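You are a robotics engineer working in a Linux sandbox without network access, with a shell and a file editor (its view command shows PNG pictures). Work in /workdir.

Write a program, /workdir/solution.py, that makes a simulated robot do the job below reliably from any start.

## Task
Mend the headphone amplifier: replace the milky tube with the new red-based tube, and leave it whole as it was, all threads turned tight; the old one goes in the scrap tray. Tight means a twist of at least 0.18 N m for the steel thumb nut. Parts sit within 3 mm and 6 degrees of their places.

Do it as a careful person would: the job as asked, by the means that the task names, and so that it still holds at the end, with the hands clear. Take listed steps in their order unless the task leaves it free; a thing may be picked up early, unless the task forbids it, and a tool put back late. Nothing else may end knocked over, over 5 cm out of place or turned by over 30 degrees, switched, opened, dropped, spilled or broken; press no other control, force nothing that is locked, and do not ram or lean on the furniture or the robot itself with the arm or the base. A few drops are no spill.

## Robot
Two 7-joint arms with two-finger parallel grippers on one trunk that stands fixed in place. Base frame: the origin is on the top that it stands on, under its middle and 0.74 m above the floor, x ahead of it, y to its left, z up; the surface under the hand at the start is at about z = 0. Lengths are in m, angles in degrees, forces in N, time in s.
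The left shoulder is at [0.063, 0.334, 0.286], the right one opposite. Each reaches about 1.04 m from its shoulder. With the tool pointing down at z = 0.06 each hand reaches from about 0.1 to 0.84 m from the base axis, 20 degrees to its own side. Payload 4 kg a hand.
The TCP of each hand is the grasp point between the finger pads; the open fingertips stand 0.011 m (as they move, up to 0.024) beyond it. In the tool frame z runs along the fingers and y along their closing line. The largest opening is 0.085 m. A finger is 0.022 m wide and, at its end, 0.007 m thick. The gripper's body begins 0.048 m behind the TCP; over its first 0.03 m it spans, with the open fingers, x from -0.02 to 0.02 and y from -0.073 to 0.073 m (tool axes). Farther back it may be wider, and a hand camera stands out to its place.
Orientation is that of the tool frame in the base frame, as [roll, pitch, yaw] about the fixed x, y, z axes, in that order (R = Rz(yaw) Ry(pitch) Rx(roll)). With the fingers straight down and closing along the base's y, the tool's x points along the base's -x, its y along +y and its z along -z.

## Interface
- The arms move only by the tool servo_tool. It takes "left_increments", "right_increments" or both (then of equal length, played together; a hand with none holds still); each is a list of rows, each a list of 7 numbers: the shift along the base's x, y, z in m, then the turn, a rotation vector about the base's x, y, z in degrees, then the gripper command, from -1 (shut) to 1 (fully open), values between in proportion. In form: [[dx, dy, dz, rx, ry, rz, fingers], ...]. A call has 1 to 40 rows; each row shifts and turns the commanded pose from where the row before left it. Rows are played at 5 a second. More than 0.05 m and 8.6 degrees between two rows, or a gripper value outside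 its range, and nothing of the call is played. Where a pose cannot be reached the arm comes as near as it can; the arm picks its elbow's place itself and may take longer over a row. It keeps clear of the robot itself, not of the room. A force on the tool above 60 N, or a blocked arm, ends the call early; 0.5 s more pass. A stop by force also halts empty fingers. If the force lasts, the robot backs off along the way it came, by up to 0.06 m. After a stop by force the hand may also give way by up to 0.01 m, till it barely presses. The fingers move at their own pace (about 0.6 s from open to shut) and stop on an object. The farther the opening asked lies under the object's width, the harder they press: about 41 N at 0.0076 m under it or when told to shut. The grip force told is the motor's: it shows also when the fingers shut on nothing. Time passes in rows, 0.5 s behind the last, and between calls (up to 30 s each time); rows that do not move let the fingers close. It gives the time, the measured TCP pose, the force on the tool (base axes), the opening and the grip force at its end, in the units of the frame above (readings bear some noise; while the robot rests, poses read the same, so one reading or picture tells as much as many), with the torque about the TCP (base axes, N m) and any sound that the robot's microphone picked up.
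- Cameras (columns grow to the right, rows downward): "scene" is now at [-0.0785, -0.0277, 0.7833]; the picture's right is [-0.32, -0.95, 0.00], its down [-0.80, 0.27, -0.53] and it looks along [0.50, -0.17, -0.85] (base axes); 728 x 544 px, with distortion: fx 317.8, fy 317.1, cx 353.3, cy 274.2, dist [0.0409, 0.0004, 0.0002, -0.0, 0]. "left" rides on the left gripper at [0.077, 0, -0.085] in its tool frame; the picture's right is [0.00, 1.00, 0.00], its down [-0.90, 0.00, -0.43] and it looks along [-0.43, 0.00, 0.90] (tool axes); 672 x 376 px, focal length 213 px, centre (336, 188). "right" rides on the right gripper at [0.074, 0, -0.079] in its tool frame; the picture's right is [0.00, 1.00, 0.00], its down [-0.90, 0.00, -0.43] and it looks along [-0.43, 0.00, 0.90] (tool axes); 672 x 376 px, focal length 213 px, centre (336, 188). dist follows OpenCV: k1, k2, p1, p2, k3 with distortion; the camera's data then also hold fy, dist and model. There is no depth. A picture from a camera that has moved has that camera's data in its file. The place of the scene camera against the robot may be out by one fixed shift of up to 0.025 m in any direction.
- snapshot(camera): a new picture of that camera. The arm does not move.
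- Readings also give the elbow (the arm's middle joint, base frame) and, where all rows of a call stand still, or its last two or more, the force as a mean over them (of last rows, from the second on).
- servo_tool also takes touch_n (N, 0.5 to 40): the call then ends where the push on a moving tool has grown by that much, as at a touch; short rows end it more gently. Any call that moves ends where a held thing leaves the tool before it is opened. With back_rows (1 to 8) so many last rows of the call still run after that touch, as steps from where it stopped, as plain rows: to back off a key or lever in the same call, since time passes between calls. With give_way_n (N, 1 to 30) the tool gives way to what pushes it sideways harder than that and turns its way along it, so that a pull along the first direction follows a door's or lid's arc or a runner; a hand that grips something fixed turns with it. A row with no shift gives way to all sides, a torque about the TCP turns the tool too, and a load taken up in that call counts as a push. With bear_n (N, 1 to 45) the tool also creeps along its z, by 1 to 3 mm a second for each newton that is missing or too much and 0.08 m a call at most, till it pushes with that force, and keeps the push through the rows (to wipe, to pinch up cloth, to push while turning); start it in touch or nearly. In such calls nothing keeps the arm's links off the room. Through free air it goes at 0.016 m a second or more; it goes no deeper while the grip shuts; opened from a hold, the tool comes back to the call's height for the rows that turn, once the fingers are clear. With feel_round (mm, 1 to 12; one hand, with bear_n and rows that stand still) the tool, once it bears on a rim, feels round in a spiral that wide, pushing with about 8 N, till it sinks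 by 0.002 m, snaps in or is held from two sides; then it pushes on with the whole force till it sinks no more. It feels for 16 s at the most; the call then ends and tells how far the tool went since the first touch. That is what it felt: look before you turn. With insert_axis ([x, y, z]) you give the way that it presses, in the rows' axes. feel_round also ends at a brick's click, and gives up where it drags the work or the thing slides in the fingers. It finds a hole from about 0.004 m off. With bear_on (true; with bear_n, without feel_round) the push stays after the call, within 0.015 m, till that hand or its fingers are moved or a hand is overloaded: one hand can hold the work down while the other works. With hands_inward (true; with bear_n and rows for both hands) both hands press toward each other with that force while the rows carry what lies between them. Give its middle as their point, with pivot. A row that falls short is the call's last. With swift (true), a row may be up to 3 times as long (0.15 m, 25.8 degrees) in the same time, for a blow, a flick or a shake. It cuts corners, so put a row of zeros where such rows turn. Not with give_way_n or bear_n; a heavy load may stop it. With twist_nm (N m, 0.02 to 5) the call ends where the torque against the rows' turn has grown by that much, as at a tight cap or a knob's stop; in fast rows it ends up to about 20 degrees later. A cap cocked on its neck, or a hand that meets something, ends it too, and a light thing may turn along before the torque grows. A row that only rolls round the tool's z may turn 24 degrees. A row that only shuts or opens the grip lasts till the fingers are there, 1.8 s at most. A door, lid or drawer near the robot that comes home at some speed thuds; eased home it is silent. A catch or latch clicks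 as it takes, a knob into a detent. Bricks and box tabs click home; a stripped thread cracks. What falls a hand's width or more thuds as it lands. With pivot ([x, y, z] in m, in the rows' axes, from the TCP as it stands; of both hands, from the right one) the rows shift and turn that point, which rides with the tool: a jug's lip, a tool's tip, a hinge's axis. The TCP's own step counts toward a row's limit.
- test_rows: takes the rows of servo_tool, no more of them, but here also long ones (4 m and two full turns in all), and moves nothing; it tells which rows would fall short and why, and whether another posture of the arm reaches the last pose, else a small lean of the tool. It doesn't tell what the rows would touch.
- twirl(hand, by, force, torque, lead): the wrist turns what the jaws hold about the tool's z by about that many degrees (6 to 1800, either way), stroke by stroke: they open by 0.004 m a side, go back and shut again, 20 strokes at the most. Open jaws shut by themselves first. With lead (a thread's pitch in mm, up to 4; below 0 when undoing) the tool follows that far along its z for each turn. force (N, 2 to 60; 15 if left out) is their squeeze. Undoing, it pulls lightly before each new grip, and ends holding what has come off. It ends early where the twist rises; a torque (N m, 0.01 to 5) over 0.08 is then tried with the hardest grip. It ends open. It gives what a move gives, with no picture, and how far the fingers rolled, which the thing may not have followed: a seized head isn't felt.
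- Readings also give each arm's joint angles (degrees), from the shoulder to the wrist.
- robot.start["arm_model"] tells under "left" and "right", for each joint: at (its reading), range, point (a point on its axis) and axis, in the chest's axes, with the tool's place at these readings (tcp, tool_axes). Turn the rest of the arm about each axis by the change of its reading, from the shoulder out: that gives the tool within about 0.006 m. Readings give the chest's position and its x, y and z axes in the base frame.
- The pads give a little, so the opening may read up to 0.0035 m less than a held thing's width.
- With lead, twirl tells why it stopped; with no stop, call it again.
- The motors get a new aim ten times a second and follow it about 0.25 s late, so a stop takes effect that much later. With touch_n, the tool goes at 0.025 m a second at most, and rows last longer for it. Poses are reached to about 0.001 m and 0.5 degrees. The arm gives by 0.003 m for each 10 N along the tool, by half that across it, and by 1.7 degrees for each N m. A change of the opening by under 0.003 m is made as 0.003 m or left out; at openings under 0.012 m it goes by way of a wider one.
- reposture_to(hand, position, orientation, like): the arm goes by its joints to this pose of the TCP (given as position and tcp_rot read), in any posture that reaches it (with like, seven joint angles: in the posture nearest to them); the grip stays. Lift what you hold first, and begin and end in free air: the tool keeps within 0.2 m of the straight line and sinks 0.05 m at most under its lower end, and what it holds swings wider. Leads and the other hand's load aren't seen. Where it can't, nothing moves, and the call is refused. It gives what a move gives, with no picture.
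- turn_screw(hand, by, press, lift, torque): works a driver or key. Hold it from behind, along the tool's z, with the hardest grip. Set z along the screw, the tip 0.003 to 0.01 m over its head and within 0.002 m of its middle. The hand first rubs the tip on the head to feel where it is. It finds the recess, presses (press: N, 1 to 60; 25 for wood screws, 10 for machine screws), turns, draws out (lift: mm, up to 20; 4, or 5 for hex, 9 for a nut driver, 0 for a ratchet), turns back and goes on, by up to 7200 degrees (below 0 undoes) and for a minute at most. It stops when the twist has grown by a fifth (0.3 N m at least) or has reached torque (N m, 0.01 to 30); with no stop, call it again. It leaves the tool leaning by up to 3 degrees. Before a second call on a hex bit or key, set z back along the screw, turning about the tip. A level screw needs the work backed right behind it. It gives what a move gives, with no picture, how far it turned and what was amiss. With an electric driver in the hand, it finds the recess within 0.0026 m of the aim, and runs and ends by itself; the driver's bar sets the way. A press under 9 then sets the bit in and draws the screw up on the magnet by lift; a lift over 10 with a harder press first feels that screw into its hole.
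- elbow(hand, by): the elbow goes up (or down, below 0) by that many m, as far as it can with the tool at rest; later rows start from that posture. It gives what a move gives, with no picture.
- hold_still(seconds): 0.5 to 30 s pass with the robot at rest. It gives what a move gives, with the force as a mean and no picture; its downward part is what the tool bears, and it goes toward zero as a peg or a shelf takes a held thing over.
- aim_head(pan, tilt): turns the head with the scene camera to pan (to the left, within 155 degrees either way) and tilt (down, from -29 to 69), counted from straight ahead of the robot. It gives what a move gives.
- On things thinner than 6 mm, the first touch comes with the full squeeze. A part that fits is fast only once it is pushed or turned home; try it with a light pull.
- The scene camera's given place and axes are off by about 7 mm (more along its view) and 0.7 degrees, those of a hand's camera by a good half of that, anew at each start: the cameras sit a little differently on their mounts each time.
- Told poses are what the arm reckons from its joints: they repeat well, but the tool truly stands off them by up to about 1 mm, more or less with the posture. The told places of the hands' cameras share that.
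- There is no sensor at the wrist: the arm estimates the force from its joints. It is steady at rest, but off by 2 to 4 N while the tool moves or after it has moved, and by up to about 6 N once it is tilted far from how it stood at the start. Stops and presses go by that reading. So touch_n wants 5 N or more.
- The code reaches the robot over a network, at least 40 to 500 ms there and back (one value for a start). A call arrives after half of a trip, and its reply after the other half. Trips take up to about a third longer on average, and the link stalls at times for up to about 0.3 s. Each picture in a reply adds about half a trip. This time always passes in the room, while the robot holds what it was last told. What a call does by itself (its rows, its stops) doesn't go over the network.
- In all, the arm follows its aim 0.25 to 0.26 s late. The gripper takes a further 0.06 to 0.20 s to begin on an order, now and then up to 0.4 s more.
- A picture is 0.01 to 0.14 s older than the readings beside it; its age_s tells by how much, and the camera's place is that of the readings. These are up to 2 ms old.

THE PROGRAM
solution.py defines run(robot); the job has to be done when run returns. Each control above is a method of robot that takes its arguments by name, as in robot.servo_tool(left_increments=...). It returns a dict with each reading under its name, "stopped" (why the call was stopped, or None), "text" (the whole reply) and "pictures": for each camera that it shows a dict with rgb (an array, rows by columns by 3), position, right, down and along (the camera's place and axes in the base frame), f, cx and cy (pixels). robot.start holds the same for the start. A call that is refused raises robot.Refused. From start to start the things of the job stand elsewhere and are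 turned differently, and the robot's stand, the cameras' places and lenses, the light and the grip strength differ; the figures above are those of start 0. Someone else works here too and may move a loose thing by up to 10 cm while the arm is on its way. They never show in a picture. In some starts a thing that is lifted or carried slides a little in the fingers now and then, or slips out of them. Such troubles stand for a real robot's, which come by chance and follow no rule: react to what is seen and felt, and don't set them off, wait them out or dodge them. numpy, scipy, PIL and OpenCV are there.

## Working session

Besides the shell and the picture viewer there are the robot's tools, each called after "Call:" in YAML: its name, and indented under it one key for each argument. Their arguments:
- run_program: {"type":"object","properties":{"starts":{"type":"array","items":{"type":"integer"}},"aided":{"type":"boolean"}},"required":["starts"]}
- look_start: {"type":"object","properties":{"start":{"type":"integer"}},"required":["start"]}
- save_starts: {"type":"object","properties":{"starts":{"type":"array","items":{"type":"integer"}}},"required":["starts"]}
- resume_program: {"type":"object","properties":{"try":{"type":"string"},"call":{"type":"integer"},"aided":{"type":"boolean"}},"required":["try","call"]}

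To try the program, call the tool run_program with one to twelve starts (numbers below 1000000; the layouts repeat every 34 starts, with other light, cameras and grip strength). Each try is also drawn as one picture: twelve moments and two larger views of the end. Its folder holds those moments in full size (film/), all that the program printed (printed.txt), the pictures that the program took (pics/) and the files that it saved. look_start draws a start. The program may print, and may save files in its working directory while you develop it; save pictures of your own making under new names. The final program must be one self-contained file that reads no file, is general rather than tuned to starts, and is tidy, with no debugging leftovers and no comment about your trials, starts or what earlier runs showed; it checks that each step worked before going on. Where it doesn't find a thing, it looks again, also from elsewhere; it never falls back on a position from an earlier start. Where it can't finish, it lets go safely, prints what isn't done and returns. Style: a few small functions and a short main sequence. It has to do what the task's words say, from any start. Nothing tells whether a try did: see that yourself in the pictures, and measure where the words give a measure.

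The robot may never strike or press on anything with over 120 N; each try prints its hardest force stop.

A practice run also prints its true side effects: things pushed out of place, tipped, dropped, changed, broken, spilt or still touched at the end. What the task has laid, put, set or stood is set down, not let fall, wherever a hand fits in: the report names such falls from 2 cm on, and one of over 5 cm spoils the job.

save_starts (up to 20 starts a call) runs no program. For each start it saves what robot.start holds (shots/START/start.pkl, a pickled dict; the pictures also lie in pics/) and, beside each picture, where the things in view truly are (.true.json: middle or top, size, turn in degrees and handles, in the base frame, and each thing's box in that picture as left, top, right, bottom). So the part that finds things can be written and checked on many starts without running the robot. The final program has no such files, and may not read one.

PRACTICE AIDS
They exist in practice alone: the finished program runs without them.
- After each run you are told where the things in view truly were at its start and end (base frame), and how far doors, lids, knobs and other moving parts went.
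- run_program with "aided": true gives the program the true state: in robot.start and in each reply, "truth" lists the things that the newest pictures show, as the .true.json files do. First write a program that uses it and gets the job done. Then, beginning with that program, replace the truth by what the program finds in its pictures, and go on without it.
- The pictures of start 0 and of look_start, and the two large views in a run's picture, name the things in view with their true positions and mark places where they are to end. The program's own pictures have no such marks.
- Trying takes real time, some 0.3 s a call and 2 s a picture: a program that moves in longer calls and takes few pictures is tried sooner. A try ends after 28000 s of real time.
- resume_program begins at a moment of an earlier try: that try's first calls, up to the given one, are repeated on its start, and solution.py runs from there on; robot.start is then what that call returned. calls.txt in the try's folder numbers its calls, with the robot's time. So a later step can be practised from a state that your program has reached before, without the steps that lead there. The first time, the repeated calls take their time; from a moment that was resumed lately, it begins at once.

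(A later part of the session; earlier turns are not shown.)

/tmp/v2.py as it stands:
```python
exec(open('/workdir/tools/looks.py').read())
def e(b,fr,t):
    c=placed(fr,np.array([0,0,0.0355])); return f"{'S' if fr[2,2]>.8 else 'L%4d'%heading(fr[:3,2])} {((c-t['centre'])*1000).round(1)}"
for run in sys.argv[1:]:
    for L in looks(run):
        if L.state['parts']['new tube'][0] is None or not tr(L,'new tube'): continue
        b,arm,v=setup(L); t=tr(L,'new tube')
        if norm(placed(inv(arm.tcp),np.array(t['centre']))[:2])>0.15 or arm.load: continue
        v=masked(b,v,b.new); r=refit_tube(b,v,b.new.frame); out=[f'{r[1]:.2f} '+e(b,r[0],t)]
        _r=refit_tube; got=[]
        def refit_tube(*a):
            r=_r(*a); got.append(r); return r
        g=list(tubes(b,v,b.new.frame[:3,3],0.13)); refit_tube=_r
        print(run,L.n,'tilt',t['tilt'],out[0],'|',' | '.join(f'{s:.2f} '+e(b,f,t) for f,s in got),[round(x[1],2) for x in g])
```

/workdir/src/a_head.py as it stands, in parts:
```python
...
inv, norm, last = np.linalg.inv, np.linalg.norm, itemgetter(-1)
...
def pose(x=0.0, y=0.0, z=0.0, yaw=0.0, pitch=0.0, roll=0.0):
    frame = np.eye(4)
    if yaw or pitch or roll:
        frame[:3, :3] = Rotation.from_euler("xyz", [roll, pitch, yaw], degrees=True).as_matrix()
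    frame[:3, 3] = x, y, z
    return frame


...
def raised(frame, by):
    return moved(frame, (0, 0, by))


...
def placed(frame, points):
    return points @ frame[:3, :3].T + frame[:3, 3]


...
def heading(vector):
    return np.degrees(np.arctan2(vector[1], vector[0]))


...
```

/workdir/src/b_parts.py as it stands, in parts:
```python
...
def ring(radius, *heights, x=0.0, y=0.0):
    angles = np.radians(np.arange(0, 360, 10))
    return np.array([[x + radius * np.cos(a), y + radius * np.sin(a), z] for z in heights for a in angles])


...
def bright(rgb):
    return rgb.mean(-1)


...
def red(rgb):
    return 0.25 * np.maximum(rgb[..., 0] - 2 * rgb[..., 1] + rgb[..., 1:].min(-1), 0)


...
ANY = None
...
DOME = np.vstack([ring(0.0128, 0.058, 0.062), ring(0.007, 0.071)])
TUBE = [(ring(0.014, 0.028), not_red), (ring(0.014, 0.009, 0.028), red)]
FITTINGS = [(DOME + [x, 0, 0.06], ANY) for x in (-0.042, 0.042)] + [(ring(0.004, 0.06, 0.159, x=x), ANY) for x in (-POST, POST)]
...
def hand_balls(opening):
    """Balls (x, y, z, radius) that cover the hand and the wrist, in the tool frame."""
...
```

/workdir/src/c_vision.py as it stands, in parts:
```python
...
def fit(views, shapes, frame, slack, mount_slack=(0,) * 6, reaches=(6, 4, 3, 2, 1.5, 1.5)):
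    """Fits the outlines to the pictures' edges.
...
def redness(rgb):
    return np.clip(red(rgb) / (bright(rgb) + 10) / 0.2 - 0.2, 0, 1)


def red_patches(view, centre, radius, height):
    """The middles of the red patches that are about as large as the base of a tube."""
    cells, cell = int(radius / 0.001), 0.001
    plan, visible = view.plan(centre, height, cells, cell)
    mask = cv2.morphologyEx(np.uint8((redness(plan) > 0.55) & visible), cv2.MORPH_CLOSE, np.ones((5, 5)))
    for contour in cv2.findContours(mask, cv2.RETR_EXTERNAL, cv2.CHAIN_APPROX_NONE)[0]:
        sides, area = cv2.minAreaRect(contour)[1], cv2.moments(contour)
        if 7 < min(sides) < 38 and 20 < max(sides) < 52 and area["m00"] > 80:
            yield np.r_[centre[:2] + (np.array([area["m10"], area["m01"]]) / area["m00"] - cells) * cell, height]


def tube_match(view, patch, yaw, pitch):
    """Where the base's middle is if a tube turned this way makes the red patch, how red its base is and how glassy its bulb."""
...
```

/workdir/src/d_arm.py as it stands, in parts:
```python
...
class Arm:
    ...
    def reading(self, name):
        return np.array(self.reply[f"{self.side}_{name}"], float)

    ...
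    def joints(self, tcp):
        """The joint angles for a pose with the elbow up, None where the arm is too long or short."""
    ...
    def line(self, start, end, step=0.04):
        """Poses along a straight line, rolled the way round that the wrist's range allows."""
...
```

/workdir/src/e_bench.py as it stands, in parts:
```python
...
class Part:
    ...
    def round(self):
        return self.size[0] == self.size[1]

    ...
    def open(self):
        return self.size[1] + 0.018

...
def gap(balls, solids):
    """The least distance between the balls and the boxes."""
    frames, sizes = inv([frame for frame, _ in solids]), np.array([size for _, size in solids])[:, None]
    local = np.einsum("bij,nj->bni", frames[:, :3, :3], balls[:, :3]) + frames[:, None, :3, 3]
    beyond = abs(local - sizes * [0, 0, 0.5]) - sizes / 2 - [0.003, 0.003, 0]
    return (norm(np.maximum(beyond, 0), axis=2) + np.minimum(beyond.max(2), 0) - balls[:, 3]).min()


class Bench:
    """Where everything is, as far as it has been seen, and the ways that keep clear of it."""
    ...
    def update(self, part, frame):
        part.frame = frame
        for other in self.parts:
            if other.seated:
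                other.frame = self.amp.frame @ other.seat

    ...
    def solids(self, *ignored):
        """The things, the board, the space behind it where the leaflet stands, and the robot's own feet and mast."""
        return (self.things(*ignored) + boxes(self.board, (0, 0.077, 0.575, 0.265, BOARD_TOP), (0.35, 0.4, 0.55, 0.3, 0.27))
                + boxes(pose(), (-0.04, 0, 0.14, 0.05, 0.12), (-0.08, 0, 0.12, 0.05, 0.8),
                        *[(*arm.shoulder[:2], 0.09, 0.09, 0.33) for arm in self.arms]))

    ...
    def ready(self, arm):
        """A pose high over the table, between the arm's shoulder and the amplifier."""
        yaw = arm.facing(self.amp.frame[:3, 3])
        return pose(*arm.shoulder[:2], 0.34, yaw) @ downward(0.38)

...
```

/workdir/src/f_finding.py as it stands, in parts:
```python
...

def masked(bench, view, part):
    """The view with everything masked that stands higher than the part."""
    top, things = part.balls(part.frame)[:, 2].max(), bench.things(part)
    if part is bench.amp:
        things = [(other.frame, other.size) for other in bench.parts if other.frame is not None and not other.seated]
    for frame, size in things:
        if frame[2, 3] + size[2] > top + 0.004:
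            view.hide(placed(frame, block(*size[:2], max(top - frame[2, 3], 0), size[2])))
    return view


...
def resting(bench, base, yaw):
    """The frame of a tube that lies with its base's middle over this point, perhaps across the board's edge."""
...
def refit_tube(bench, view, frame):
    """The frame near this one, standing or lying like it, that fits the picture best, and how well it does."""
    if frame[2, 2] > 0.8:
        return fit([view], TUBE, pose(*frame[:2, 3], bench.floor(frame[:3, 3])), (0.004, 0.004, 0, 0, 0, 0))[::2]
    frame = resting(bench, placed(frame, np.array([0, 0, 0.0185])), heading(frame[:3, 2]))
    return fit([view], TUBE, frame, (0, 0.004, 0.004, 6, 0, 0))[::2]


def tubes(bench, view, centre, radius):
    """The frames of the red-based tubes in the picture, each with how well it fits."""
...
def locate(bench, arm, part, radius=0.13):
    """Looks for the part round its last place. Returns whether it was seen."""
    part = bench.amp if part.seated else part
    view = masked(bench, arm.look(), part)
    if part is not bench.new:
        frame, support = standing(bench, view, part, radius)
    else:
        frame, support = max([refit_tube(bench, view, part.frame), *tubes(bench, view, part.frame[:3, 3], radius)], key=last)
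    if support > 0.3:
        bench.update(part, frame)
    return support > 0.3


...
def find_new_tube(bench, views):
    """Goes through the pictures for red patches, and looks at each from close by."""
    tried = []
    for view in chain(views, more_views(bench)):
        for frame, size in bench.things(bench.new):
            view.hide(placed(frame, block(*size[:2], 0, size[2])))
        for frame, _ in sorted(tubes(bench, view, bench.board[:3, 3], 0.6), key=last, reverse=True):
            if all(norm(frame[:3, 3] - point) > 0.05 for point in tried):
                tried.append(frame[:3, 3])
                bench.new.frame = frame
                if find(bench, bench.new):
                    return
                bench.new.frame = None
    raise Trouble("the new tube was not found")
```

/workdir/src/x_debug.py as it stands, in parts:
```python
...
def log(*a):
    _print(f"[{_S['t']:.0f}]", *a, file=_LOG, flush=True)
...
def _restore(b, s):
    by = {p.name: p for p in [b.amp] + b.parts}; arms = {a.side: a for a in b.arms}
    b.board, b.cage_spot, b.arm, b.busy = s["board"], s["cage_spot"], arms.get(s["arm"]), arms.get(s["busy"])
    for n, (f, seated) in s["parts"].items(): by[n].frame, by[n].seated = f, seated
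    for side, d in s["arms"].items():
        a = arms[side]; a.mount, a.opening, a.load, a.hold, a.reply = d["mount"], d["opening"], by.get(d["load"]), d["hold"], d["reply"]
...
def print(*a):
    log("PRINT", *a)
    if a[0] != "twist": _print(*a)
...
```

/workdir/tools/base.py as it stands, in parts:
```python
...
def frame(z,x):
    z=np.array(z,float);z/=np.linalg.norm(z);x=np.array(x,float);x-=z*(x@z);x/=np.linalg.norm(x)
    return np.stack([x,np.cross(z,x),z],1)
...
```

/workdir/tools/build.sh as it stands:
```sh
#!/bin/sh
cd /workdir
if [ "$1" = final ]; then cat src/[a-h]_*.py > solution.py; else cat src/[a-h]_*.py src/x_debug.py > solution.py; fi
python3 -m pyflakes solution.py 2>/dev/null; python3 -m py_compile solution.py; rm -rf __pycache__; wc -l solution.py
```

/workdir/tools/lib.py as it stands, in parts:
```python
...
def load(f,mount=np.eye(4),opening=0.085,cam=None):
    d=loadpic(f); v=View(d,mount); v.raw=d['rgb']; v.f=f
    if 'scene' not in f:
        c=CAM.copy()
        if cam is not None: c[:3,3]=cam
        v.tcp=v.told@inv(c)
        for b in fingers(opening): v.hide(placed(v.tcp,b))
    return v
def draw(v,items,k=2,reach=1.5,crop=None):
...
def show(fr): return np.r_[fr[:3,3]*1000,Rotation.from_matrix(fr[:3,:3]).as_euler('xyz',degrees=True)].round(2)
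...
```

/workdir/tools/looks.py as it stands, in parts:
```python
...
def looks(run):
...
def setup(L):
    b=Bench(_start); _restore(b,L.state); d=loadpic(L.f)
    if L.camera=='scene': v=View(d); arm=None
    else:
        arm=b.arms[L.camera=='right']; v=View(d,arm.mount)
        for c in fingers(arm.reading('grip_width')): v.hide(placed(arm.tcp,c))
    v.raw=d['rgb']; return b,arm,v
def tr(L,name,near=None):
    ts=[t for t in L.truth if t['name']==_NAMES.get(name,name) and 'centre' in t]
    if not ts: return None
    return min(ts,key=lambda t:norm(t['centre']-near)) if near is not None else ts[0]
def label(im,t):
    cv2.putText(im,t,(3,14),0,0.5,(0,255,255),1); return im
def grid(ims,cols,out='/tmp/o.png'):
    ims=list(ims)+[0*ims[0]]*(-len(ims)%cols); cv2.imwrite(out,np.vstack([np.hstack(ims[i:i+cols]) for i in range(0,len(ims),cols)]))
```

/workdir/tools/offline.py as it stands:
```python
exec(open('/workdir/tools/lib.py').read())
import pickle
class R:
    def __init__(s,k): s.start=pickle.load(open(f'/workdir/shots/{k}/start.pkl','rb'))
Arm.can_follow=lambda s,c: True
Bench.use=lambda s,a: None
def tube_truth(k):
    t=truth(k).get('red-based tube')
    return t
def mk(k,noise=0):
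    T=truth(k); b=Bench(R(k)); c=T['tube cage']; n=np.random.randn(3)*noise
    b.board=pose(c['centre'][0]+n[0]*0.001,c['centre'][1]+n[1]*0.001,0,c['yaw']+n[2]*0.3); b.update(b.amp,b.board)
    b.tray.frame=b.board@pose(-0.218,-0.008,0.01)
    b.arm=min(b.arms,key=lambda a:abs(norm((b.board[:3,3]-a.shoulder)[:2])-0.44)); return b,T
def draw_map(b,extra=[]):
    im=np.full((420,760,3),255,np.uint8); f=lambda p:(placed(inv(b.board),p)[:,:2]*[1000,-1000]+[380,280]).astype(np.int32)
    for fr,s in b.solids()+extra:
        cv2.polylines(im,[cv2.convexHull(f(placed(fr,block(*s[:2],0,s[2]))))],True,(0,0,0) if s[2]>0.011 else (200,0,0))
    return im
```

```bash
cd /workdir && sed -i 's/if 7 < min(sides) < 38 and 20 < max(sides) < 52 and/if 7 < min(sides) < 42 and 20 < max(sides) < 95 and/' src/c_vision.py && python3 - <<'EOF'
def sub(f,a,b):
    s=open(f).read(); assert s.count(a)==1,(f,a,s.count(a)); open(f,'w').write(s.replace(a,b))
sub('src/f_finding.py','''    if support > 0.3:
        bench.update(part, frame)
    return support > 0.3''','''    if support > SEEN:
        bench.update(part, frame)
    return support > SEEN''')
sub('src/f_finding.py','''def masked(''','''SEEN = 0.25


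def masked(''')
sub('src/f_finding.py','''        for frame, _ in sorted(tubes(''','''        for frame, support in sorted(tubes(''')
sub('src/f_finding.py','''            if all(norm(''','''            if support > 0.12 and all(norm(''')
EOF
sed -i 's/support > 0.3:/support > SEEN:/' src/g_handling.py; python3 /tmp/v2.py 026_start0 026_start1 | cut -c1-130 | sed -n '5,7p;11p;24,28p'; tools/build.sh
cat > tools/lg.sh <<'EOF'
#!/bin/sh
# usage: lg.sh run [from-step] ; compact log
awk -v s="${2:-0}" '/ STEP /{n=$3} n>=s' /workdir/runs/$1/log.txt | sed 's/  */ /g; s/(1 is at the shoulder)//; s/None None None//' | cut -c1-${3:-170}
EOF
chmod +x tools/lg.sh
```

```text
026_start0 12 tilt 92 0.37 L  -6 [ 0.  -0.9 -0.1] | 0.06 L 125 [ 34.  112.6  -0.2] | 0.10 S [ 29.3 117.2  21.5] | 0.37 L  -6 [ 0.3
026_start0 13 tilt 92 0.30 L  -3 [-0.3 -0.4 -0.1] | 0.02 L-156 [73.  26.5 -0.2] | 0.01 S [72.7 35.9 21.5] | 0.08 L   0 [ 7.6  0.2 
026_start0 14 tilt 92 0.45 L  -4 [ 0.6  0.6 -0.1] | 0.47 L  -5 [ 0.4  0.4 -0.2] | 0.01 S [-29.    3.8  21.5] [np.float64(0.47)]
026_start0 18 tilt 92 0.37 L  -6 [-0.6 -0.6 -0.1] | 0.03 L 125 [ 33.6 111.6  -0.2] | 0.07 S [ 29.1 117.4  21.5] | 0.36 L  -5 [-0.4
026_start1 8 tilt 92 0.38 L 128 [-3.3  4.2 -0.2] | 0.48 L 129 [-1.   0.9 -0.2] | 0.00 S [ 4.5 -0.6 21.5] [np.float64(0.48)]
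026_start1 9 tilt 92 0.52 L 127 [-0.4  1.3 -0.1] | 0.51 L 130 [-0.6  1.1 -0.2] | 0.05 S [ 0.1 -9.8 21.5] [np.float64(0.51)]
026_start1 10 tilt 92 0.50 L 132 [-1.2  0.6 -0.1] | 0.50 L 131 [-1.3  0.5 -0.2] | 0.07 S [ 0.7 -8.  21.5] [np.float64(0.5)]
026_start1 11 tilt 92 0.52 L -43 [-0.7 -1.  -0.2] | 0.52 L -42 [-0.6 -1.1 -0.1] | 0.00 S [-22.9  16.1  21.5] [np.float64(0.52)]
026_start1 12 tilt 92 0.30 L -41 [ 0.3 -1.4 -0.1] | 0.30 L -40 [ 1.  -1.5 -0. ] | 0.11 S [-31.2  28.   21.5] [np.float64(0.3)]
1181 solution.py
```

Call:
run_program:
  starts: [0,1,2]
  aided: true

```text
start 0: the program ran to its end; ended at 113 s after 58 calls; force stops 0; side effects: none; picture: runs/027_start0/film.png
truly, at the start (base frame, m): tube shield middle [0.366, -0.129, 0.097], turned 135.0 degrees; tube cage middle [0.366, -0.129, 0.105], turned 135.0 degrees; output tube middle [0.395, -0.159, 0.096], turned 135.0 degrees; output tube middle [0.336, -0.1, 0.096], turned 135.0 degrees; red-based tube middle [0.315, 0.068, 0.014], turned -23.0 degrees; steel thumb nut middle [0.416, -0.18, 0.158], turned 135.0 degrees; steel thumb nut middle [0.315, -0.078, 0.158], turned 135.0 degrees; scrap top [0.525, -0.278, 0.014], turned 135.0 degrees; headphone amplifier middle [0.343, -0.152, 0.085], turned 135.0 degrees; blue tape carton middle [0.279, -0.583, 0.009], turned 132.0 degrees; scrap tray middle [0.525, -0.278, 0.023], turned 135.0 degrees; red tape carton middle [0.389, -0.7, 0.009], turned 139.0 degrees; black project board middle [0.311, -0.184, 0.011], turned 135.0 degrees
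truly, at the end (base frame, m): tube shield middle [0.366, -0.129, 0.097], turned 135.0 degrees; tube cage middle [0.366, -0.129, 0.105], turned 135.0 degrees; output tube middle [0.395, -0.159, 0.096], turned 135.0 degrees; output tube middle [0.336, -0.1, 0.096], turned 135.0 degrees; red-based tube middle [0.429, -0.307, 0.046], turned -143.0 degrees; steel thumb nut middle [0.416, -0.18, 0.158], turned 135.0 degrees; steel thumb nut middle [0.315, -0.078, 0.158], turned 135.0 degrees; scrap top [0.525, -0.278, 0.014], turned 135.0 degrees; scrap tray middle [0.525, -0.278, 0.023], turned 135.0 degrees; headphone amplifier middle [0.343, -0.152, 0.085], turned 135.0 degrees; black project board middle [0.311, -0.184, 0.011], turned 135.0 degrees; blue tape carton middle [0.279, -0.583, 0.009], turned 132.0 degrees; red tape carton middle [0.389, -0.7, 0.009], turned 139.0 degrees
Not done: the right hand has no free way
end 3 cpu 12

start 1: the program ran to its end; ended at 179 s after 99 calls; force stops 0; side effects: none; picture: runs/027_start1/film.png
truly, at the start (base frame, m): tube shield middle [0.183, -0.1, 0.097], turned -90.0 degrees; tube cage middle [0.183, -0.1, 0.105], turned -90.0 degrees; red-based tube middle [0.197, -0.302, 0.024], turned 46.0 degrees; steel thumb nut middle [0.183, -0.028, 0.158], turned -90.0 degrees; steel thumb nut middle [0.183, -0.172, 0.158], turned -90.0 degrees; scrap top [0.175, 0.118, 0.014], turned -90.0 degrees; blue tape carton middle [0.565, 0.16, 0.009], turned -93.0 degrees; amp leaflet middle [0.539, -0.575, 0.133], turned -88.0 degrees; headphone amplifier middle [0.215, -0.1, 0.085], turned -90.0 degrees; black project board middle [0.26, -0.1, 0.011], turned -90.0 degrees
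truly, at the end (base frame, m): tube shield middle [0.183, -0.1, 0.097], turned -90.0 degrees; tube cage middle [0.183, -0.1, 0.105], turned -90.0 degrees; red-based tube middle [0.273, 0.051, 0.046], turned 24.0 degrees; steel thumb nut middle [0.183, -0.028, 0.158], turned -90.0 degrees; steel thumb nut middle [0.183, -0.172, 0.158], turned -90.0 degrees; scrap top [0.175, 0.118, 0.014], turned -90.0 degrees; scrap tray middle [0.175, 0.118, 0.023], turned -90.0 degrees; headphone amplifier middle [0.215, -0.1, 0.085], turned -90.0 degrees; black project board middle [0.26, -0.1, 0.011], turned -90.0 degrees; blue patch plug middle [0.02, 0.607, 0.006], turned 0.0 degrees; orange patch lead middle [0.07, 0.563, 0.003]; blue patch plug middle [-0.02, 0.607, 0.006], turned 0.0 degrees; purple patch lead middle [0.14, 0.508, 0.003]; orange patch plug middle [0.09, 0.463, 0.006], turned 0.0 degrees; blue patch lead middle [0.0, 0.507, 0.003]; blue tape carton middle [0.565, 0.16, 0.009], turned -93.0 degrees
Not done: the new tube could not be stood up
end 3 cpu 14

start 2: the program ran to its end; ended at 140 s after 68 calls; force stops 0; side effects: none; picture: runs/027_start2/film.png
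truly, at the start (base frame, m): tube shield middle [0.233, 0.25, 0.097], turned -90.0 degrees; tube cage middle [0.233, 0.25, 0.105], turned -90.0 degrees; red-based tube middle [0.139, -0.001, 0.014], turned -43.0 degrees; steel thumb nut middle [0.233, 0.322, 0.158], turned -90.0 degrees; steel thumb nut middle [0.233, 0.178, 0.158], turned -90.0 degrees; scrap top [0.225, 0.468, 0.014], turned -90.0 degrees; headphone amplifier middle [0.265, 0.25, 0.085], turned -90.0 degrees; black project board middle [0.31, 0.25, 0.011], turned -90.0 degrees; amp leaflet middle [0.582, -0.185, 0.133], turned -89.0 degrees; scrap tray middle [0.225, 0.468, 0.023], turned -90.0 degrees
truly, at the end (base frame, m): tube shield middle [0.233, 0.25, 0.097], turned -90.0 degrees; tube cage middle [0.233, 0.25, 0.105], turned -90.0 degrees; red-based tube middle [0.283, -0.01, 0.046], turned -37.0 degrees; steel thumb nut middle [0.233, 0.322, 0.158], turned -90.0 degrees; steel thumb nut middle [0.233, 0.178, 0.158], turned -90.0 degrees; scrap top [0.225, 0.468, 0.014], turned -90.0 degrees; headphone amplifier middle [0.265, 0.25, 0.085], turned -90.0 degrees; black project board middle [0.31, 0.25, 0.011], turned -90.0 degrees; amp leaflet middle [0.582, -0.185, 0.133], turned -89.0 degrees; yellow band t-shirt middle [0.323, -0.315, 0.035], its own corners (two of the hem, then the upper outer ends) [[0.243, -0.309, 0.002], [0.322, -0.289, 0.001], [0.341, -0.413, 0.001], [0.263, -0.242, 0.003]], the middle of its top edge [0.416, -0.367, 0.002], 18% lying open; small brown tray middle [0.148, -0.418, 0.009], turned -90.0 degrees
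Not done: the new tube could not be stood up
end 3 cpu 8
```

```bash
cd /workdir && for s in 0 1 2; do echo == $s; tools/lg.sh 027_start$s 3 | grep -v "tube 0.0"; done; cat > /tmp/v1.py <<'EOF'
exec(open('/workdir/tools/looks.py').read())
ims=[]
for run in ('027_start1','027_start2'):
    for L in looks(run)[-8:]:
            b,arm,v=setup(L); t=tr(L,'new tube'); c=np.array(t['centre']) if t else b.new.frame[:3,3]
            ims.append(label(draw(v,[(TUBE,b.new.frame)],5,crop=(c,35)),f'{run} {L.n}'))
grid(ims,4)
EOF
python3 /tmp/v1.py
```

```text
== 0
[45] STEP 3 stand_up new tube
[45] plan right new tube on_the_mat None cpu 4.4
[45] plan right new tube laid_on_the_mat -168.4 126.2 24.0 / 153 90 0 hold -16.2 2.9 41.6 / 0 75 -10 
[54] #9 tube 0.56 196.4 -132.7 14.6 / 179 89 -55 err [-0.3 0.4 -0.2] tilt 92
[54] #9 tube 0.56 196.5 -132.7 14.5 / 179 89 -55 err [-0.2 0.4 -0.2] tilt 92
[55] #10 tube 0.52 196.2 -132.1 14.5 / -180 89 -54 err [-0.7 -0.2 -0.2] tilt 92
[55] #10 tube 0.52 196.0 -132.3 14.5 / -180 89 -55 err [-0.8 -0.1 -0.3] tilt 92
[62] approach True q [ 46. 53. -15. 82. 9. 63. 18.] F [ 0.6 -1.6 1.7]
[63] close True 0.026 32.0 F [ 0.7 -1.5 1.6]
[73] push True from -168.4 125.4 54.8 / -126 90 81 to -168.7 125.8 24.1 / -126 90 81 F [ 0.5 -1.1 1.3]
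[73] let go new tube -168.7 125.8 24.1 / -126 90 81 F [ 0.5 -1.1 1.3] w 0.026
[83] #11 tube 0.44 -167.5 125.6 24.6 / 179 89 27 err [-0.1 1. -0.1] tilt 92
[83] #11 tube 0.40 -168.1 125.9 24.6 / -180 89 30 err [ 0.4 1.5 -0.1] tilt 92
[83] plan right new tube on_the_mat -170.0 80.0 10.0 / 0 0 -90 hold -13.5 0.0 49.6 / 180 -75 0 
[87] #12 tube 0.45 -166.7 125.7 24.6 / -179 89 28 err [-1. 0.7 -0.1] tilt 92
[87] #12 tube 0.10 -183.6 7.5 24.5 / -179 89 160 err [ 46.3 115.8 -0.2] tilt 92
[87] #12 tube 0.47 -167.1 124.9 24.6 / -180 89 25 err [-0.5 -0.2 -0.1] tilt 92
[87] #12 tube 0.10 -167.3 125.8 10.0 / 0 0 -135 err [-34.3 11.4 21.5] tilt 92
[89] #13 tube 0.38 -167.3 125.0 24.5 / 179 89 25 err [-0.2 0.2 -0.2] tilt 92
[89] #13 tube 0.39 -167.6 125.2 24.6 / -177 89 30 err [ 0. 0.5 -0.1] tilt 92
[89] #13 tube 0.15 -162.0 127.3 10.0 / 0 0 -135 err [-39.1 14.1 21.5] tilt 92
[94] approach True q [ -7. 43. -1. 102. -3. 50. -10.] F [ 1.1 -1.1 0.7]
[96] close True 0.0256 31.6 F [ 0.7 -1.1 0.7]
[110] push True from -169.6 79.9 39.5 / -0 -0 -90 to -170.7 80.6 9.9 / -0 0 -90 F [-0.3 -0.7 1.2]
[110] let go new tube -170.7 80.6 9.9 / -0 0 -90 F [-0.3 -0.7 1.2] w 0.0256
[113] PRINT Not done: the right hand has no free way
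== 1
[47] STEP 3 stand_up new tube
[47] plan left new tube on_the_mat None cpu 2.2
[47] plan left new tube laid_on_the_mat -204.0 123.8 24.0 / -47 90 0 hold -17.9 -6.5 46.0 / -20 90 0 
[54] #9 tube 0.48 228.1 36.9 24.6 / -179 89 41 err [-0.5 1.2 -0.1] tilt 92
[54] #9 tube 0.49 228.1 37.0 24.5 / -180 89 40 err [-0.4 1.2 -0.2] tilt 92
[56] #10 tube 0.46 228.1 36.7 24.5 / 179 89 40 err [-1. 1. -0.2] tilt 92
[56] #10 tube 0.47 228.1 36.7 24.5 / 179 89 40 err [-0.9 1. -0.2] tilt 92
[59] approach True q [ 67. 54. -4. 75. -21. 45. -5.] F [ 1.1 0.6 -0.4]
[61] close True 0.0259 29.7 F [ 1. 0.3 -1. ]
[72] push True from -204.2 123.2 53.0 / -73 90 -26 to -203.7 123.6 24.4 / -104 90 -56 F [-0.5 2.6 0.9]
[72] let go new tube -203.7 123.6 24.4 / -104 90 -56 F [-0.5 2.6 0.9] w 0.0259
[81] #11 tube 0.45 -207.5 126.4 24.6 / 177 89 -132 err [-1. 0.1 -0.1] tilt 92
[81] #11 tube 0.43 -207.4 126.9 24.6 / -180 89 -130 err [-0.6 -0.3 -0.1] tilt 92
[81] plan left new tube on_the_mat -150.0 90.0 10.0 / 0 0 -60 hold -12.0 0.0 59.4 / 180 -42 0 
[85] #12 tube 0.36 -208.6 125.3 24.6 / 178 89 -130 err [-1.2 2.2 -0.1] tilt 92
[85] #12 tube 0.31 -206.6 127.7 24.7 / -179 89 -130 err [ 0. -1.2 -0. ] tilt 92
[85] #12 tube 0.13 -211.3 121.4 10.0 / 0 0 90 err [-33.3 26.4 21.5] tilt 92
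[87] #13 tube 0.25 -210.4 124.4 24.6 / -179 89 -127 err [-2.4 3.5 -0.1] tilt 92
[90] #14 tube 0.43 -207.8 125.7 24.5 / -179 89 -127 err [-1.2 0.9 -0.2] tilt 92
[90] #14 tube 0.46 -208.9 127.3 24.6 / -180 89 -135 err [-2.4 -1.1 -0.1] tilt 92
[90] approach False q [ 44. 14. 3. 107. -1. 59. 1.] F [ 0.4 0.7 -1.1]
[90] plan left new tube on_the_mat -150.0 90.0 10.0 / 0 0 -60 hold -12.0 0.0 59.4 / 180 -42 0 
[94] #15 tube 0.36 -209.1 126.6 24.6 / 175 89 -135 err [-1.1 1.3 -0.1] tilt 92
[94] #15 tube 0.31 -206.6 128.0 24.7 / -179 89 -130 err [ 0.1 -1.5 -0. ] tilt 92
[94] #15 tube 0.11 -212.7 123.2 10.0 / 0 0 90 err [-31.5 27.9 21.5] tilt 92
[97] #16 tube 0.27 -210.6 125.7 24.6 / -180 89 -130 err [-2.1 2.7 -0.1] tilt 92
[103] approach True q [43. 68. 4. 64. -3. 98. 2.] F [ 2.8 2.2 -2.1]
[104] close True 0.0259 31.1 F [ 3.2 1.8 -1.9]
[114] push True from -149.8 89.2 39.1 / -0 -0 -60 to -150.3 90.6 7.9 / -0 -0 -60 F [ 1.2 0.6 -0.4]
[114] let go new tube -150.3 90.6 7.9 / -0 -0 -60 F [ 1.2 0.6 -0.4] w 0.0259
[123] #17 tube 0.12 -151.1 89.0 10.0 / 0 0 90 err [-1.6 0.2 -0.5]
[127] #18 tube 0.10 -150.5 89.2 10.0 / 0 0 90 err [-1.5 -0.3 -0.5]
[133] #19 tube 0.12 -151.3 89.2 10.0 / 0 0 90 err [-1.4 0.5 -0.5]
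[133] #19 tube 0.11 -372.5 328.0 0.0 / 0 0 90 err [237.3 221.7 -10.5]
[140] #20 tube 0.15 -150.5 89.0 10.0 / 0 0 90 err [-1.7 -0.3 -0.5]
[140] #20 tube 0.17 -150.2 88.6 10.0 / 0 0 90 err [-2.1 -0.6 -0.5]
[172] #23 tube 0.13 -150.0 92.7 10.0 / 0 0 90 err [ 2.1 -0.8 -0.5]
[172] #23 tube 0.10 -149.7 92.0 10.0 / 0 0 90 err [ 1.3 -1.2 -0.5]
[178] PRINT Not done: the new tube could not be stood up
== 2
[46] STEP 3 stand_up new tube
[46] plan right new tube on_the_mat 260.0 50.0 10.0 / 0 0 -150 hold -16.7 2.9 56.6 / 180 58 170 
[52] #9 tube 0.55 274.3 -120.7 14.5 / -179 89 -46 err [-0.8 0.3 -0.2] tilt 92
[52] #9 tube 0.54 274.3 -120.7 14.6 / -178 89 -45 err [-0.8 0.4 -0.1] tilt 92
[56] #10 tube 0.59 274.7 -120.7 14.6 / -179 89 -47 err [-0.4 -0.4 -0.2] tilt 92
[56] #10 tube 0.59 274.8 -120.6 14.6 / -177 89 -45 err [-0.5 -0.4 -0.1] tilt 92
[60] approach True q [ 51. 59. -33. 89. 17. 73. 132.] F [0.2 1.5 0.1]
[61] close True 0.0261 27.2 F [ 1.2 1. -0.2]
[77] push True from 260.0 49.6 39.6 / 0 0 -150 to 259.7 49.8 9.6 / 0 -0 -150 F [ 0. 0.4 -0.5]
[77] let go new tube 259.7 49.8 9.6 / 0 -0 -150 F [ 0. 0.4 -0.5] w 0.0261
[85] #11 tube 0.16 260.2 48.9 10.0 / 0 0 90 err [-1.2 -0.1 -0.5]
[85] #11 tube 0.10 234.7 64.1 24.6 / 180 89 150 err [ -3.9 -5.3 -22.1]
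[88] #12 tube 0.19 260.4 49.5 10.0 / 0 0 90 err [-0.6 -0.3 -0.5]
[88] #12 tube 0.12 260.7 51.7 10.0 / 0 0 90 err [ 1.6 -0.6 -0.5]
[94] #13 tube 0.17 260.2 49.5 10.0 / 0 0 90 err [-0.6 -0.2 -0.5]
[94] #13 tube 0.18 260.4 49.4 10.0 / 0 0 90 err [-0.7 -0.3 -0.5]
[103] #14 tube 0.17 260.4 49.3 10.0 / 0 0 90 err [-0.8 -0.3 -0.5]
[122] #15 tube 0.15 262.3 50.1 10.0 / 0 0 90 err [-0. -2.2 -0.5]
[122] #15 tube 0.19 264.1 48.8 10.0 / 0 0 90 err [-1.3 -4.1 -0.5]
[125] #16 tube 0.13 259.8 51.6 10.0 / 0 0 90 err [ 1.5 0.3 -0.5]
[125] #16 tube 0.14 262.4 52.8 10.0 / 0 0 90 err [ 2.7 -2.3 -0.5]
[131] #17 tube 0.16 260.5 47.0 10.0 / 0 0 90 err [-3.1 -0.4 -0.5]
[131] #17 tube 0.17 260.3 46.6 10.0 / 0 0 90 err [-3.5 -0.3 -0.5]
[139] #18 tube 0.19 258.3 51.9 10.0 / 0 0 90 err [ 1.8 1.8 -0.5]
[139] #18 tube 0.18 259.0 52.0 10.0 / 0 0 90 err [ 1.9 1.1 -0.5]
[139] PRINT Not done: the new tube could not be stood up
```

View /tmp/o.png

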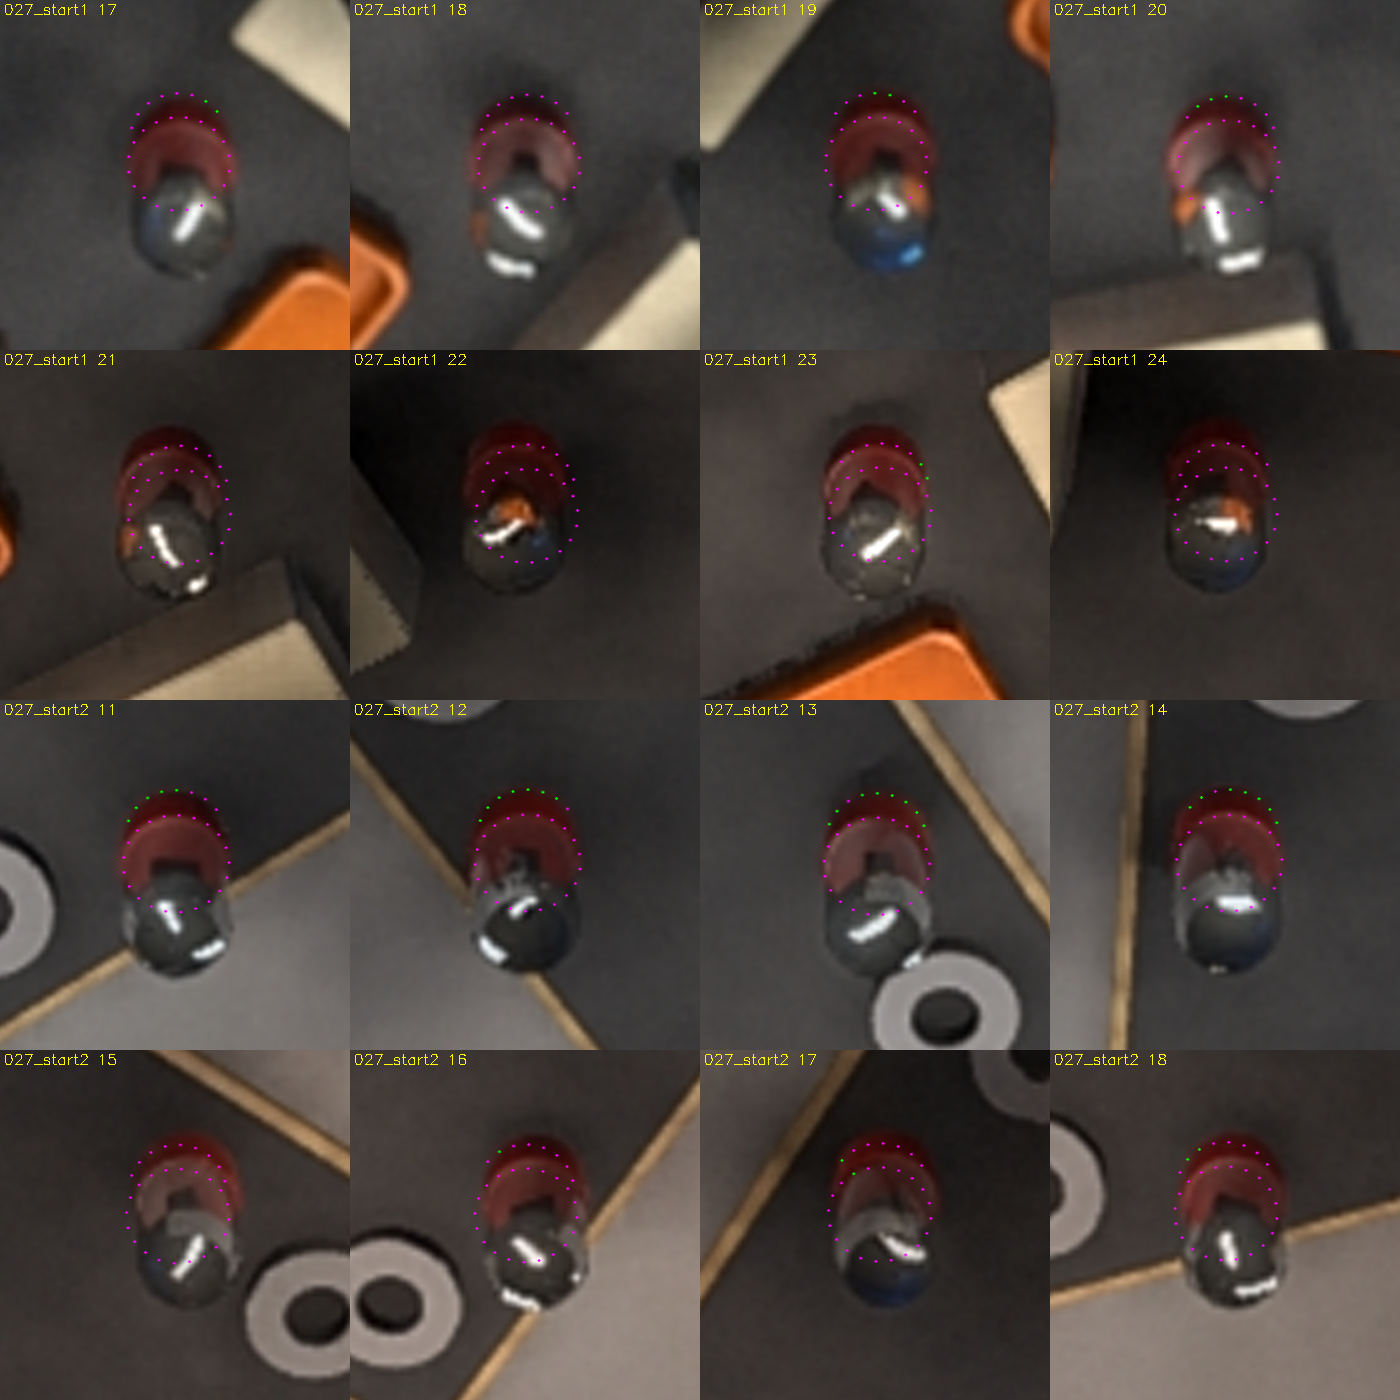

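```bash
cd /workdir && cat > /tmp/v5.py <<'EOF'
exec(open('/workdir/tools/looks.py').read())
D=[]
for run in ('026_start0','026_start1','026_start2','027_start0','027_start1','027_start2'):
    for L in looks(run):
        if L.state['parts']['new tube'][0] is None or not tr(L,'new tube') or L.camera!=L.state['arm'] or (run=='026_start0' and L.n>16): continue
        b,arm,v=setup(L); D.append((L,b,masked(b,v,b.new),tr(L,'new tube')))
r0=red
def rn(g,c): return lambda rgb: g*4*r0(rgb)/(bright(rgb)+c)
def rs(g): return lambda rgb: g*np.sqrt(r0(rgb)+1)
for nm,t in (('lin',r0),('lin2',lambda x:2*r0(x)),('n20',rn(20,20)),('n40',rn(45,60)),('sqrt',rs(7))):
  nt=lambda x,t=t:-t(x)
  base=(ring(0.014,0.009,0.028),t)
  for mn,M in (('base',[base]),('domeANY',[(DOME,ANY),base]),('domeNR',[(DOME,nt),base]),('disc',[(ring(0.014,0.028),nt),base])):
    TUBE=M; o={0:[],1:[]}
    for L,b,v,T in D:
        f,s=refit_tube(b,v,b.new.frame); up=f[2,2]>.8
        alt=pose(*tube_match(v,placed(f,np.array([0,0,0.0185])),0,0)[0]) if not up else resting(b,placed(f,np.array([0,0,0.0185])),heading(f[:3,3]-v.eye))
        o[up].append((s,norm((placed(f,np.array([0,0,0.0355]))-T['centre'])[:2])*1000,refit_tube(b,v,alt)[1]-s))
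    print(nm,mn,*[f"{'LS'[k]}: sup {np.min(a[:,0]):.2f}/{np.median(a[:,0]):.2f} err {np.median(a[:,1]):.1f}/{a[:,1].max():.1f} alt {a[:,2].max():.2f}" for k in (0,1) for a in [np.array(o[k])]])
EOF
python3 /tmp/v5.py
```

```text
lin base L: sup 0.10/0.47 err 1.6/5.4 alt 0.08 S: sup 0.21/0.30 err 1.3/2.4 alt -0.02
lin domeANY L: sup 0.27/0.39 err 1.4/5.3 alt -0.11 S: sup 0.33/0.41 err 1.5/3.1 alt -0.14
lin domeNR L: sup 0.06/0.29 err 1.6/6.4 alt 0.04 S: sup 0.17/0.22 err 1.4/3.2 alt -0.06
lin disc L: sup 0.25/0.45 err 1.2/5.3 alt -0.18 S: sup 0.10/0.16 err 1.4/1.7 alt 0.09
lin2 base L: sup 0.13/0.51 err 1.5/5.4 alt 0.08 S: sup 0.30/0.40 err 1.4/2.8 alt -0.04
lin2 domeANY L: sup 0.29/0.42 err 1.4/5.4 alt -0.13 S: sup 0.39/0.46 err 1.5/3.1 alt -0.15
lin2 domeNR L: sup 0.14/0.31 err 1.5/6.5 alt -0.05 S: sup 0.25/0.30 err 1.5/3.3 alt -0.08
lin2 disc L: sup 0.29/0.48 err 1.0/5.2 alt -0.21 S: sup 0.18/0.21 err 1.4/2.6 alt 0.11
n20 base L: sup 0.11/0.44 err 1.9/4.9 alt 0.11 S: sup 0.28/0.35 err 1.6/2.6 alt -0.05
n20 domeANY L: sup 0.25/0.36 err 1.4/3.9 alt -0.09 S: sup 0.35/0.46 err 1.5/3.0 alt -0.18
n20 domeNR L: sup 0.09/0.26 err 2.0/3.8 alt 0.03 S: sup 0.21/0.27 err 1.7/2.7 alt -0.06
n20 disc L: sup 0.17/0.35 err 1.8/4.9 alt -0.09 S: sup 0.20/0.25 err 1.5/2.3 alt 0.05
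n40 base L: sup 0.12/0.49 err 1.9/4.2 alt 0.10 S: sup 0.31/0.39 err 1.6/2.7 alt -0.05
n40 domeANY L: sup 0.25/0.39 err 1.2/3.7 alt -0.11 S: sup 0.37/0.47 err 1.5/3.0 alt -0.17
n40 domeNR L: sup 0.09/0.29 err 1.9/3.6 alt 0.04 S: sup 0.24/0.30 err 1.6/3.0 alt -0.07
n40 disc L: sup 0.19/0.40 err 1.8/4.4 alt -0.11 S: sup 0.20/0.28 err 1.4/2.2 alt 0.07
sqrt base L: sup 0.12/0.44 err 2.8/5.5 alt 0.12 S: sup 0.25/0.34 err 1.4/2.3 alt -0.02
sqrt domeANY L: sup 0.25/0.36 err 2.1/5.6 alt -0.13 S: sup 0.27/0.37 err 1.4/2.9 alt -0.08
sqrt domeNR L: sup 0.10/0.28 err 2.5/5.4 alt 0.06 S: sup 0.19/0.25 err 1.7/2.6 alt -0.03
sqrt disc L: sup 0.21/0.33 err 1.7/4.4 alt -0.13 S: sup 0.14/0.18 err 1.6/2.3 alt 0.12
```

```bash
cd /workdir && python3 - <<'EOF'
def sub(f,a,b):
    s=open(f).read(); assert s.count(a)==1,(f,a,s.count(a)); open(f,'w').write(s.replace(a,b))
sub('src/b_parts.py','return 0.25 * np.maximum(rgb[..., 0] - 2','return 0.5 * np.maximum(rgb[..., 0] - 2')
sub('src/c_vision.py','(bright(rgb) + 10) / 0.2 - 0.2','(bright(rgb) + 10) / 0.4 - 0.2')
sub('src/b_parts.py','TUBE = [(ring(0.014, 0.028), not_red), (ring(0.014, 0.009, 0.028), red)]','TUBE = [(DOME, ANY), (ring(0.014, 0.009, 0.028), red)]\nLYING_TUBE = [(ring(0.014, 0.028), not_red), TUBE[1]]')
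sub('src/f_finding.py','return fit([view], TUBE, frame, (0, 0.004','return fit([view], LYING_TUBE, frame, (0, 0.004')
EOF
cat >> tools/looks.py <<'EOF'
def state(run,step=99):
    S=pickle.load(open(f'/workdir/runs/{run}/state.pkl','rb')); s=[x for x in S['steps'] if x[0]==step][0][2]
    b=Bench(_start); _restore(b,s); return b
def why(b,arm,tcp,opening=0.05,*ign):
    balls=hand_balls(opening); balls[:,:3]=placed(tcp,balls[:,:3]); j=arm.joints(tcp)
    return f"{show(inv(b.board)@tcp).round()} gap {gap(balls,b.solids(*ign))*1000:.1f} low {(balls[:,2]-balls[:,3]).min()*1000:.0f} q {None if j is None else j.round()}"
EOF
cat > /tmp/v6.py <<'EOF'
exec(open('/workdir/tools/looks.py').read())
b=state('027_start0'); arm=b.arm; print(arm.reading('joint angles'))
for z in (0,0.02,0.05,0.1): print(why(b,arm,raised(arm.tcp,z)))
for t in arm.line(raised(arm.tcp,0.01),b.ready(arm))[::2]: print('  ',why(b,arm,t))
for run in ('026_start2','027_start1','027_start2'):
    for L in looks(run):
        T=tr(L,'new tube')
        if T and T['tilt']==0 and L.camera==L.state['arm']:
            b,arm,v=setup(L); f,s=refit_tube(b,masked(b,v,b.new),b.new.frame); e=(f[:3,3]-T['centre'])[:2]*1000; d=(f[:3,3]-v.eye)[:2]; d/=norm(d)
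            print(run,L.n,round(s,2),'radial',(e@d).round(1),'lat',np.cross(d,e).round(1))
EOF
python3 /tmp/v6.py
```

```text
[ -44.2   61.7   11.8  141.9  -87.2   84.1 -156. ]
[-170.   94.  120.  180.  -75.  -90.] gap 24.5 low 78 q [ -53.   61.    0.  142.  -88.   73. -156.]
[-170.   94.  140.  180.  -75.  -90.] gap 37.0 low 98 q [ -53.   57.    0.  143.  -87.   73. -160.]
[-170.   94.  170.  180.  -75.  -90.] gap 59.2 low 128 q [ -53.   51.    0.  144.  -86.   74. -165.]
[-170.   94.  220.  180.  -75.  -90.] gap 84.1 low 178 q None
   [-153.   83.  151. -177.  -68.  -93.] gap 36.7 low 121 q None
   [-120.   61.  193. -175.  -53.  -96.] gap 30.4 low 171 q None
   [ -86.   40.  235. -175.  -37.  -97.] gap 51.5 low 211 q [ -6.  -2.   0. 138. -60.  33.  94.]
   [ -53.   18.  277. -177.  -22.  -99.] gap 87.1 low 253 q [ 15.  -3.   0. 120. -16.  44.  32.]
   [ -20.   -3.  319. -179.   -7. -101.] gap 131.3 low 297 q [ 29.   4.   0. 101.  -2.  68.   7.]
027_start1 17 0.45 radial 2.9 lat 1.0
027_start1 18 0.41 radial 1.9 lat -2.1
027_start1 19 0.43 radial 1.1 lat 1.1
027_start1 20 0.39 radial 1.5 lat -2.2
027_start2 11 0.53 radial 1.2 lat -0.4
027_start2 12 0.48 radial -0.2 lat -0.4
027_start2 13 0.52 radial 1.4 lat -0.2
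027_start2 14 0.55 radial -0.4 lat 0.1
```

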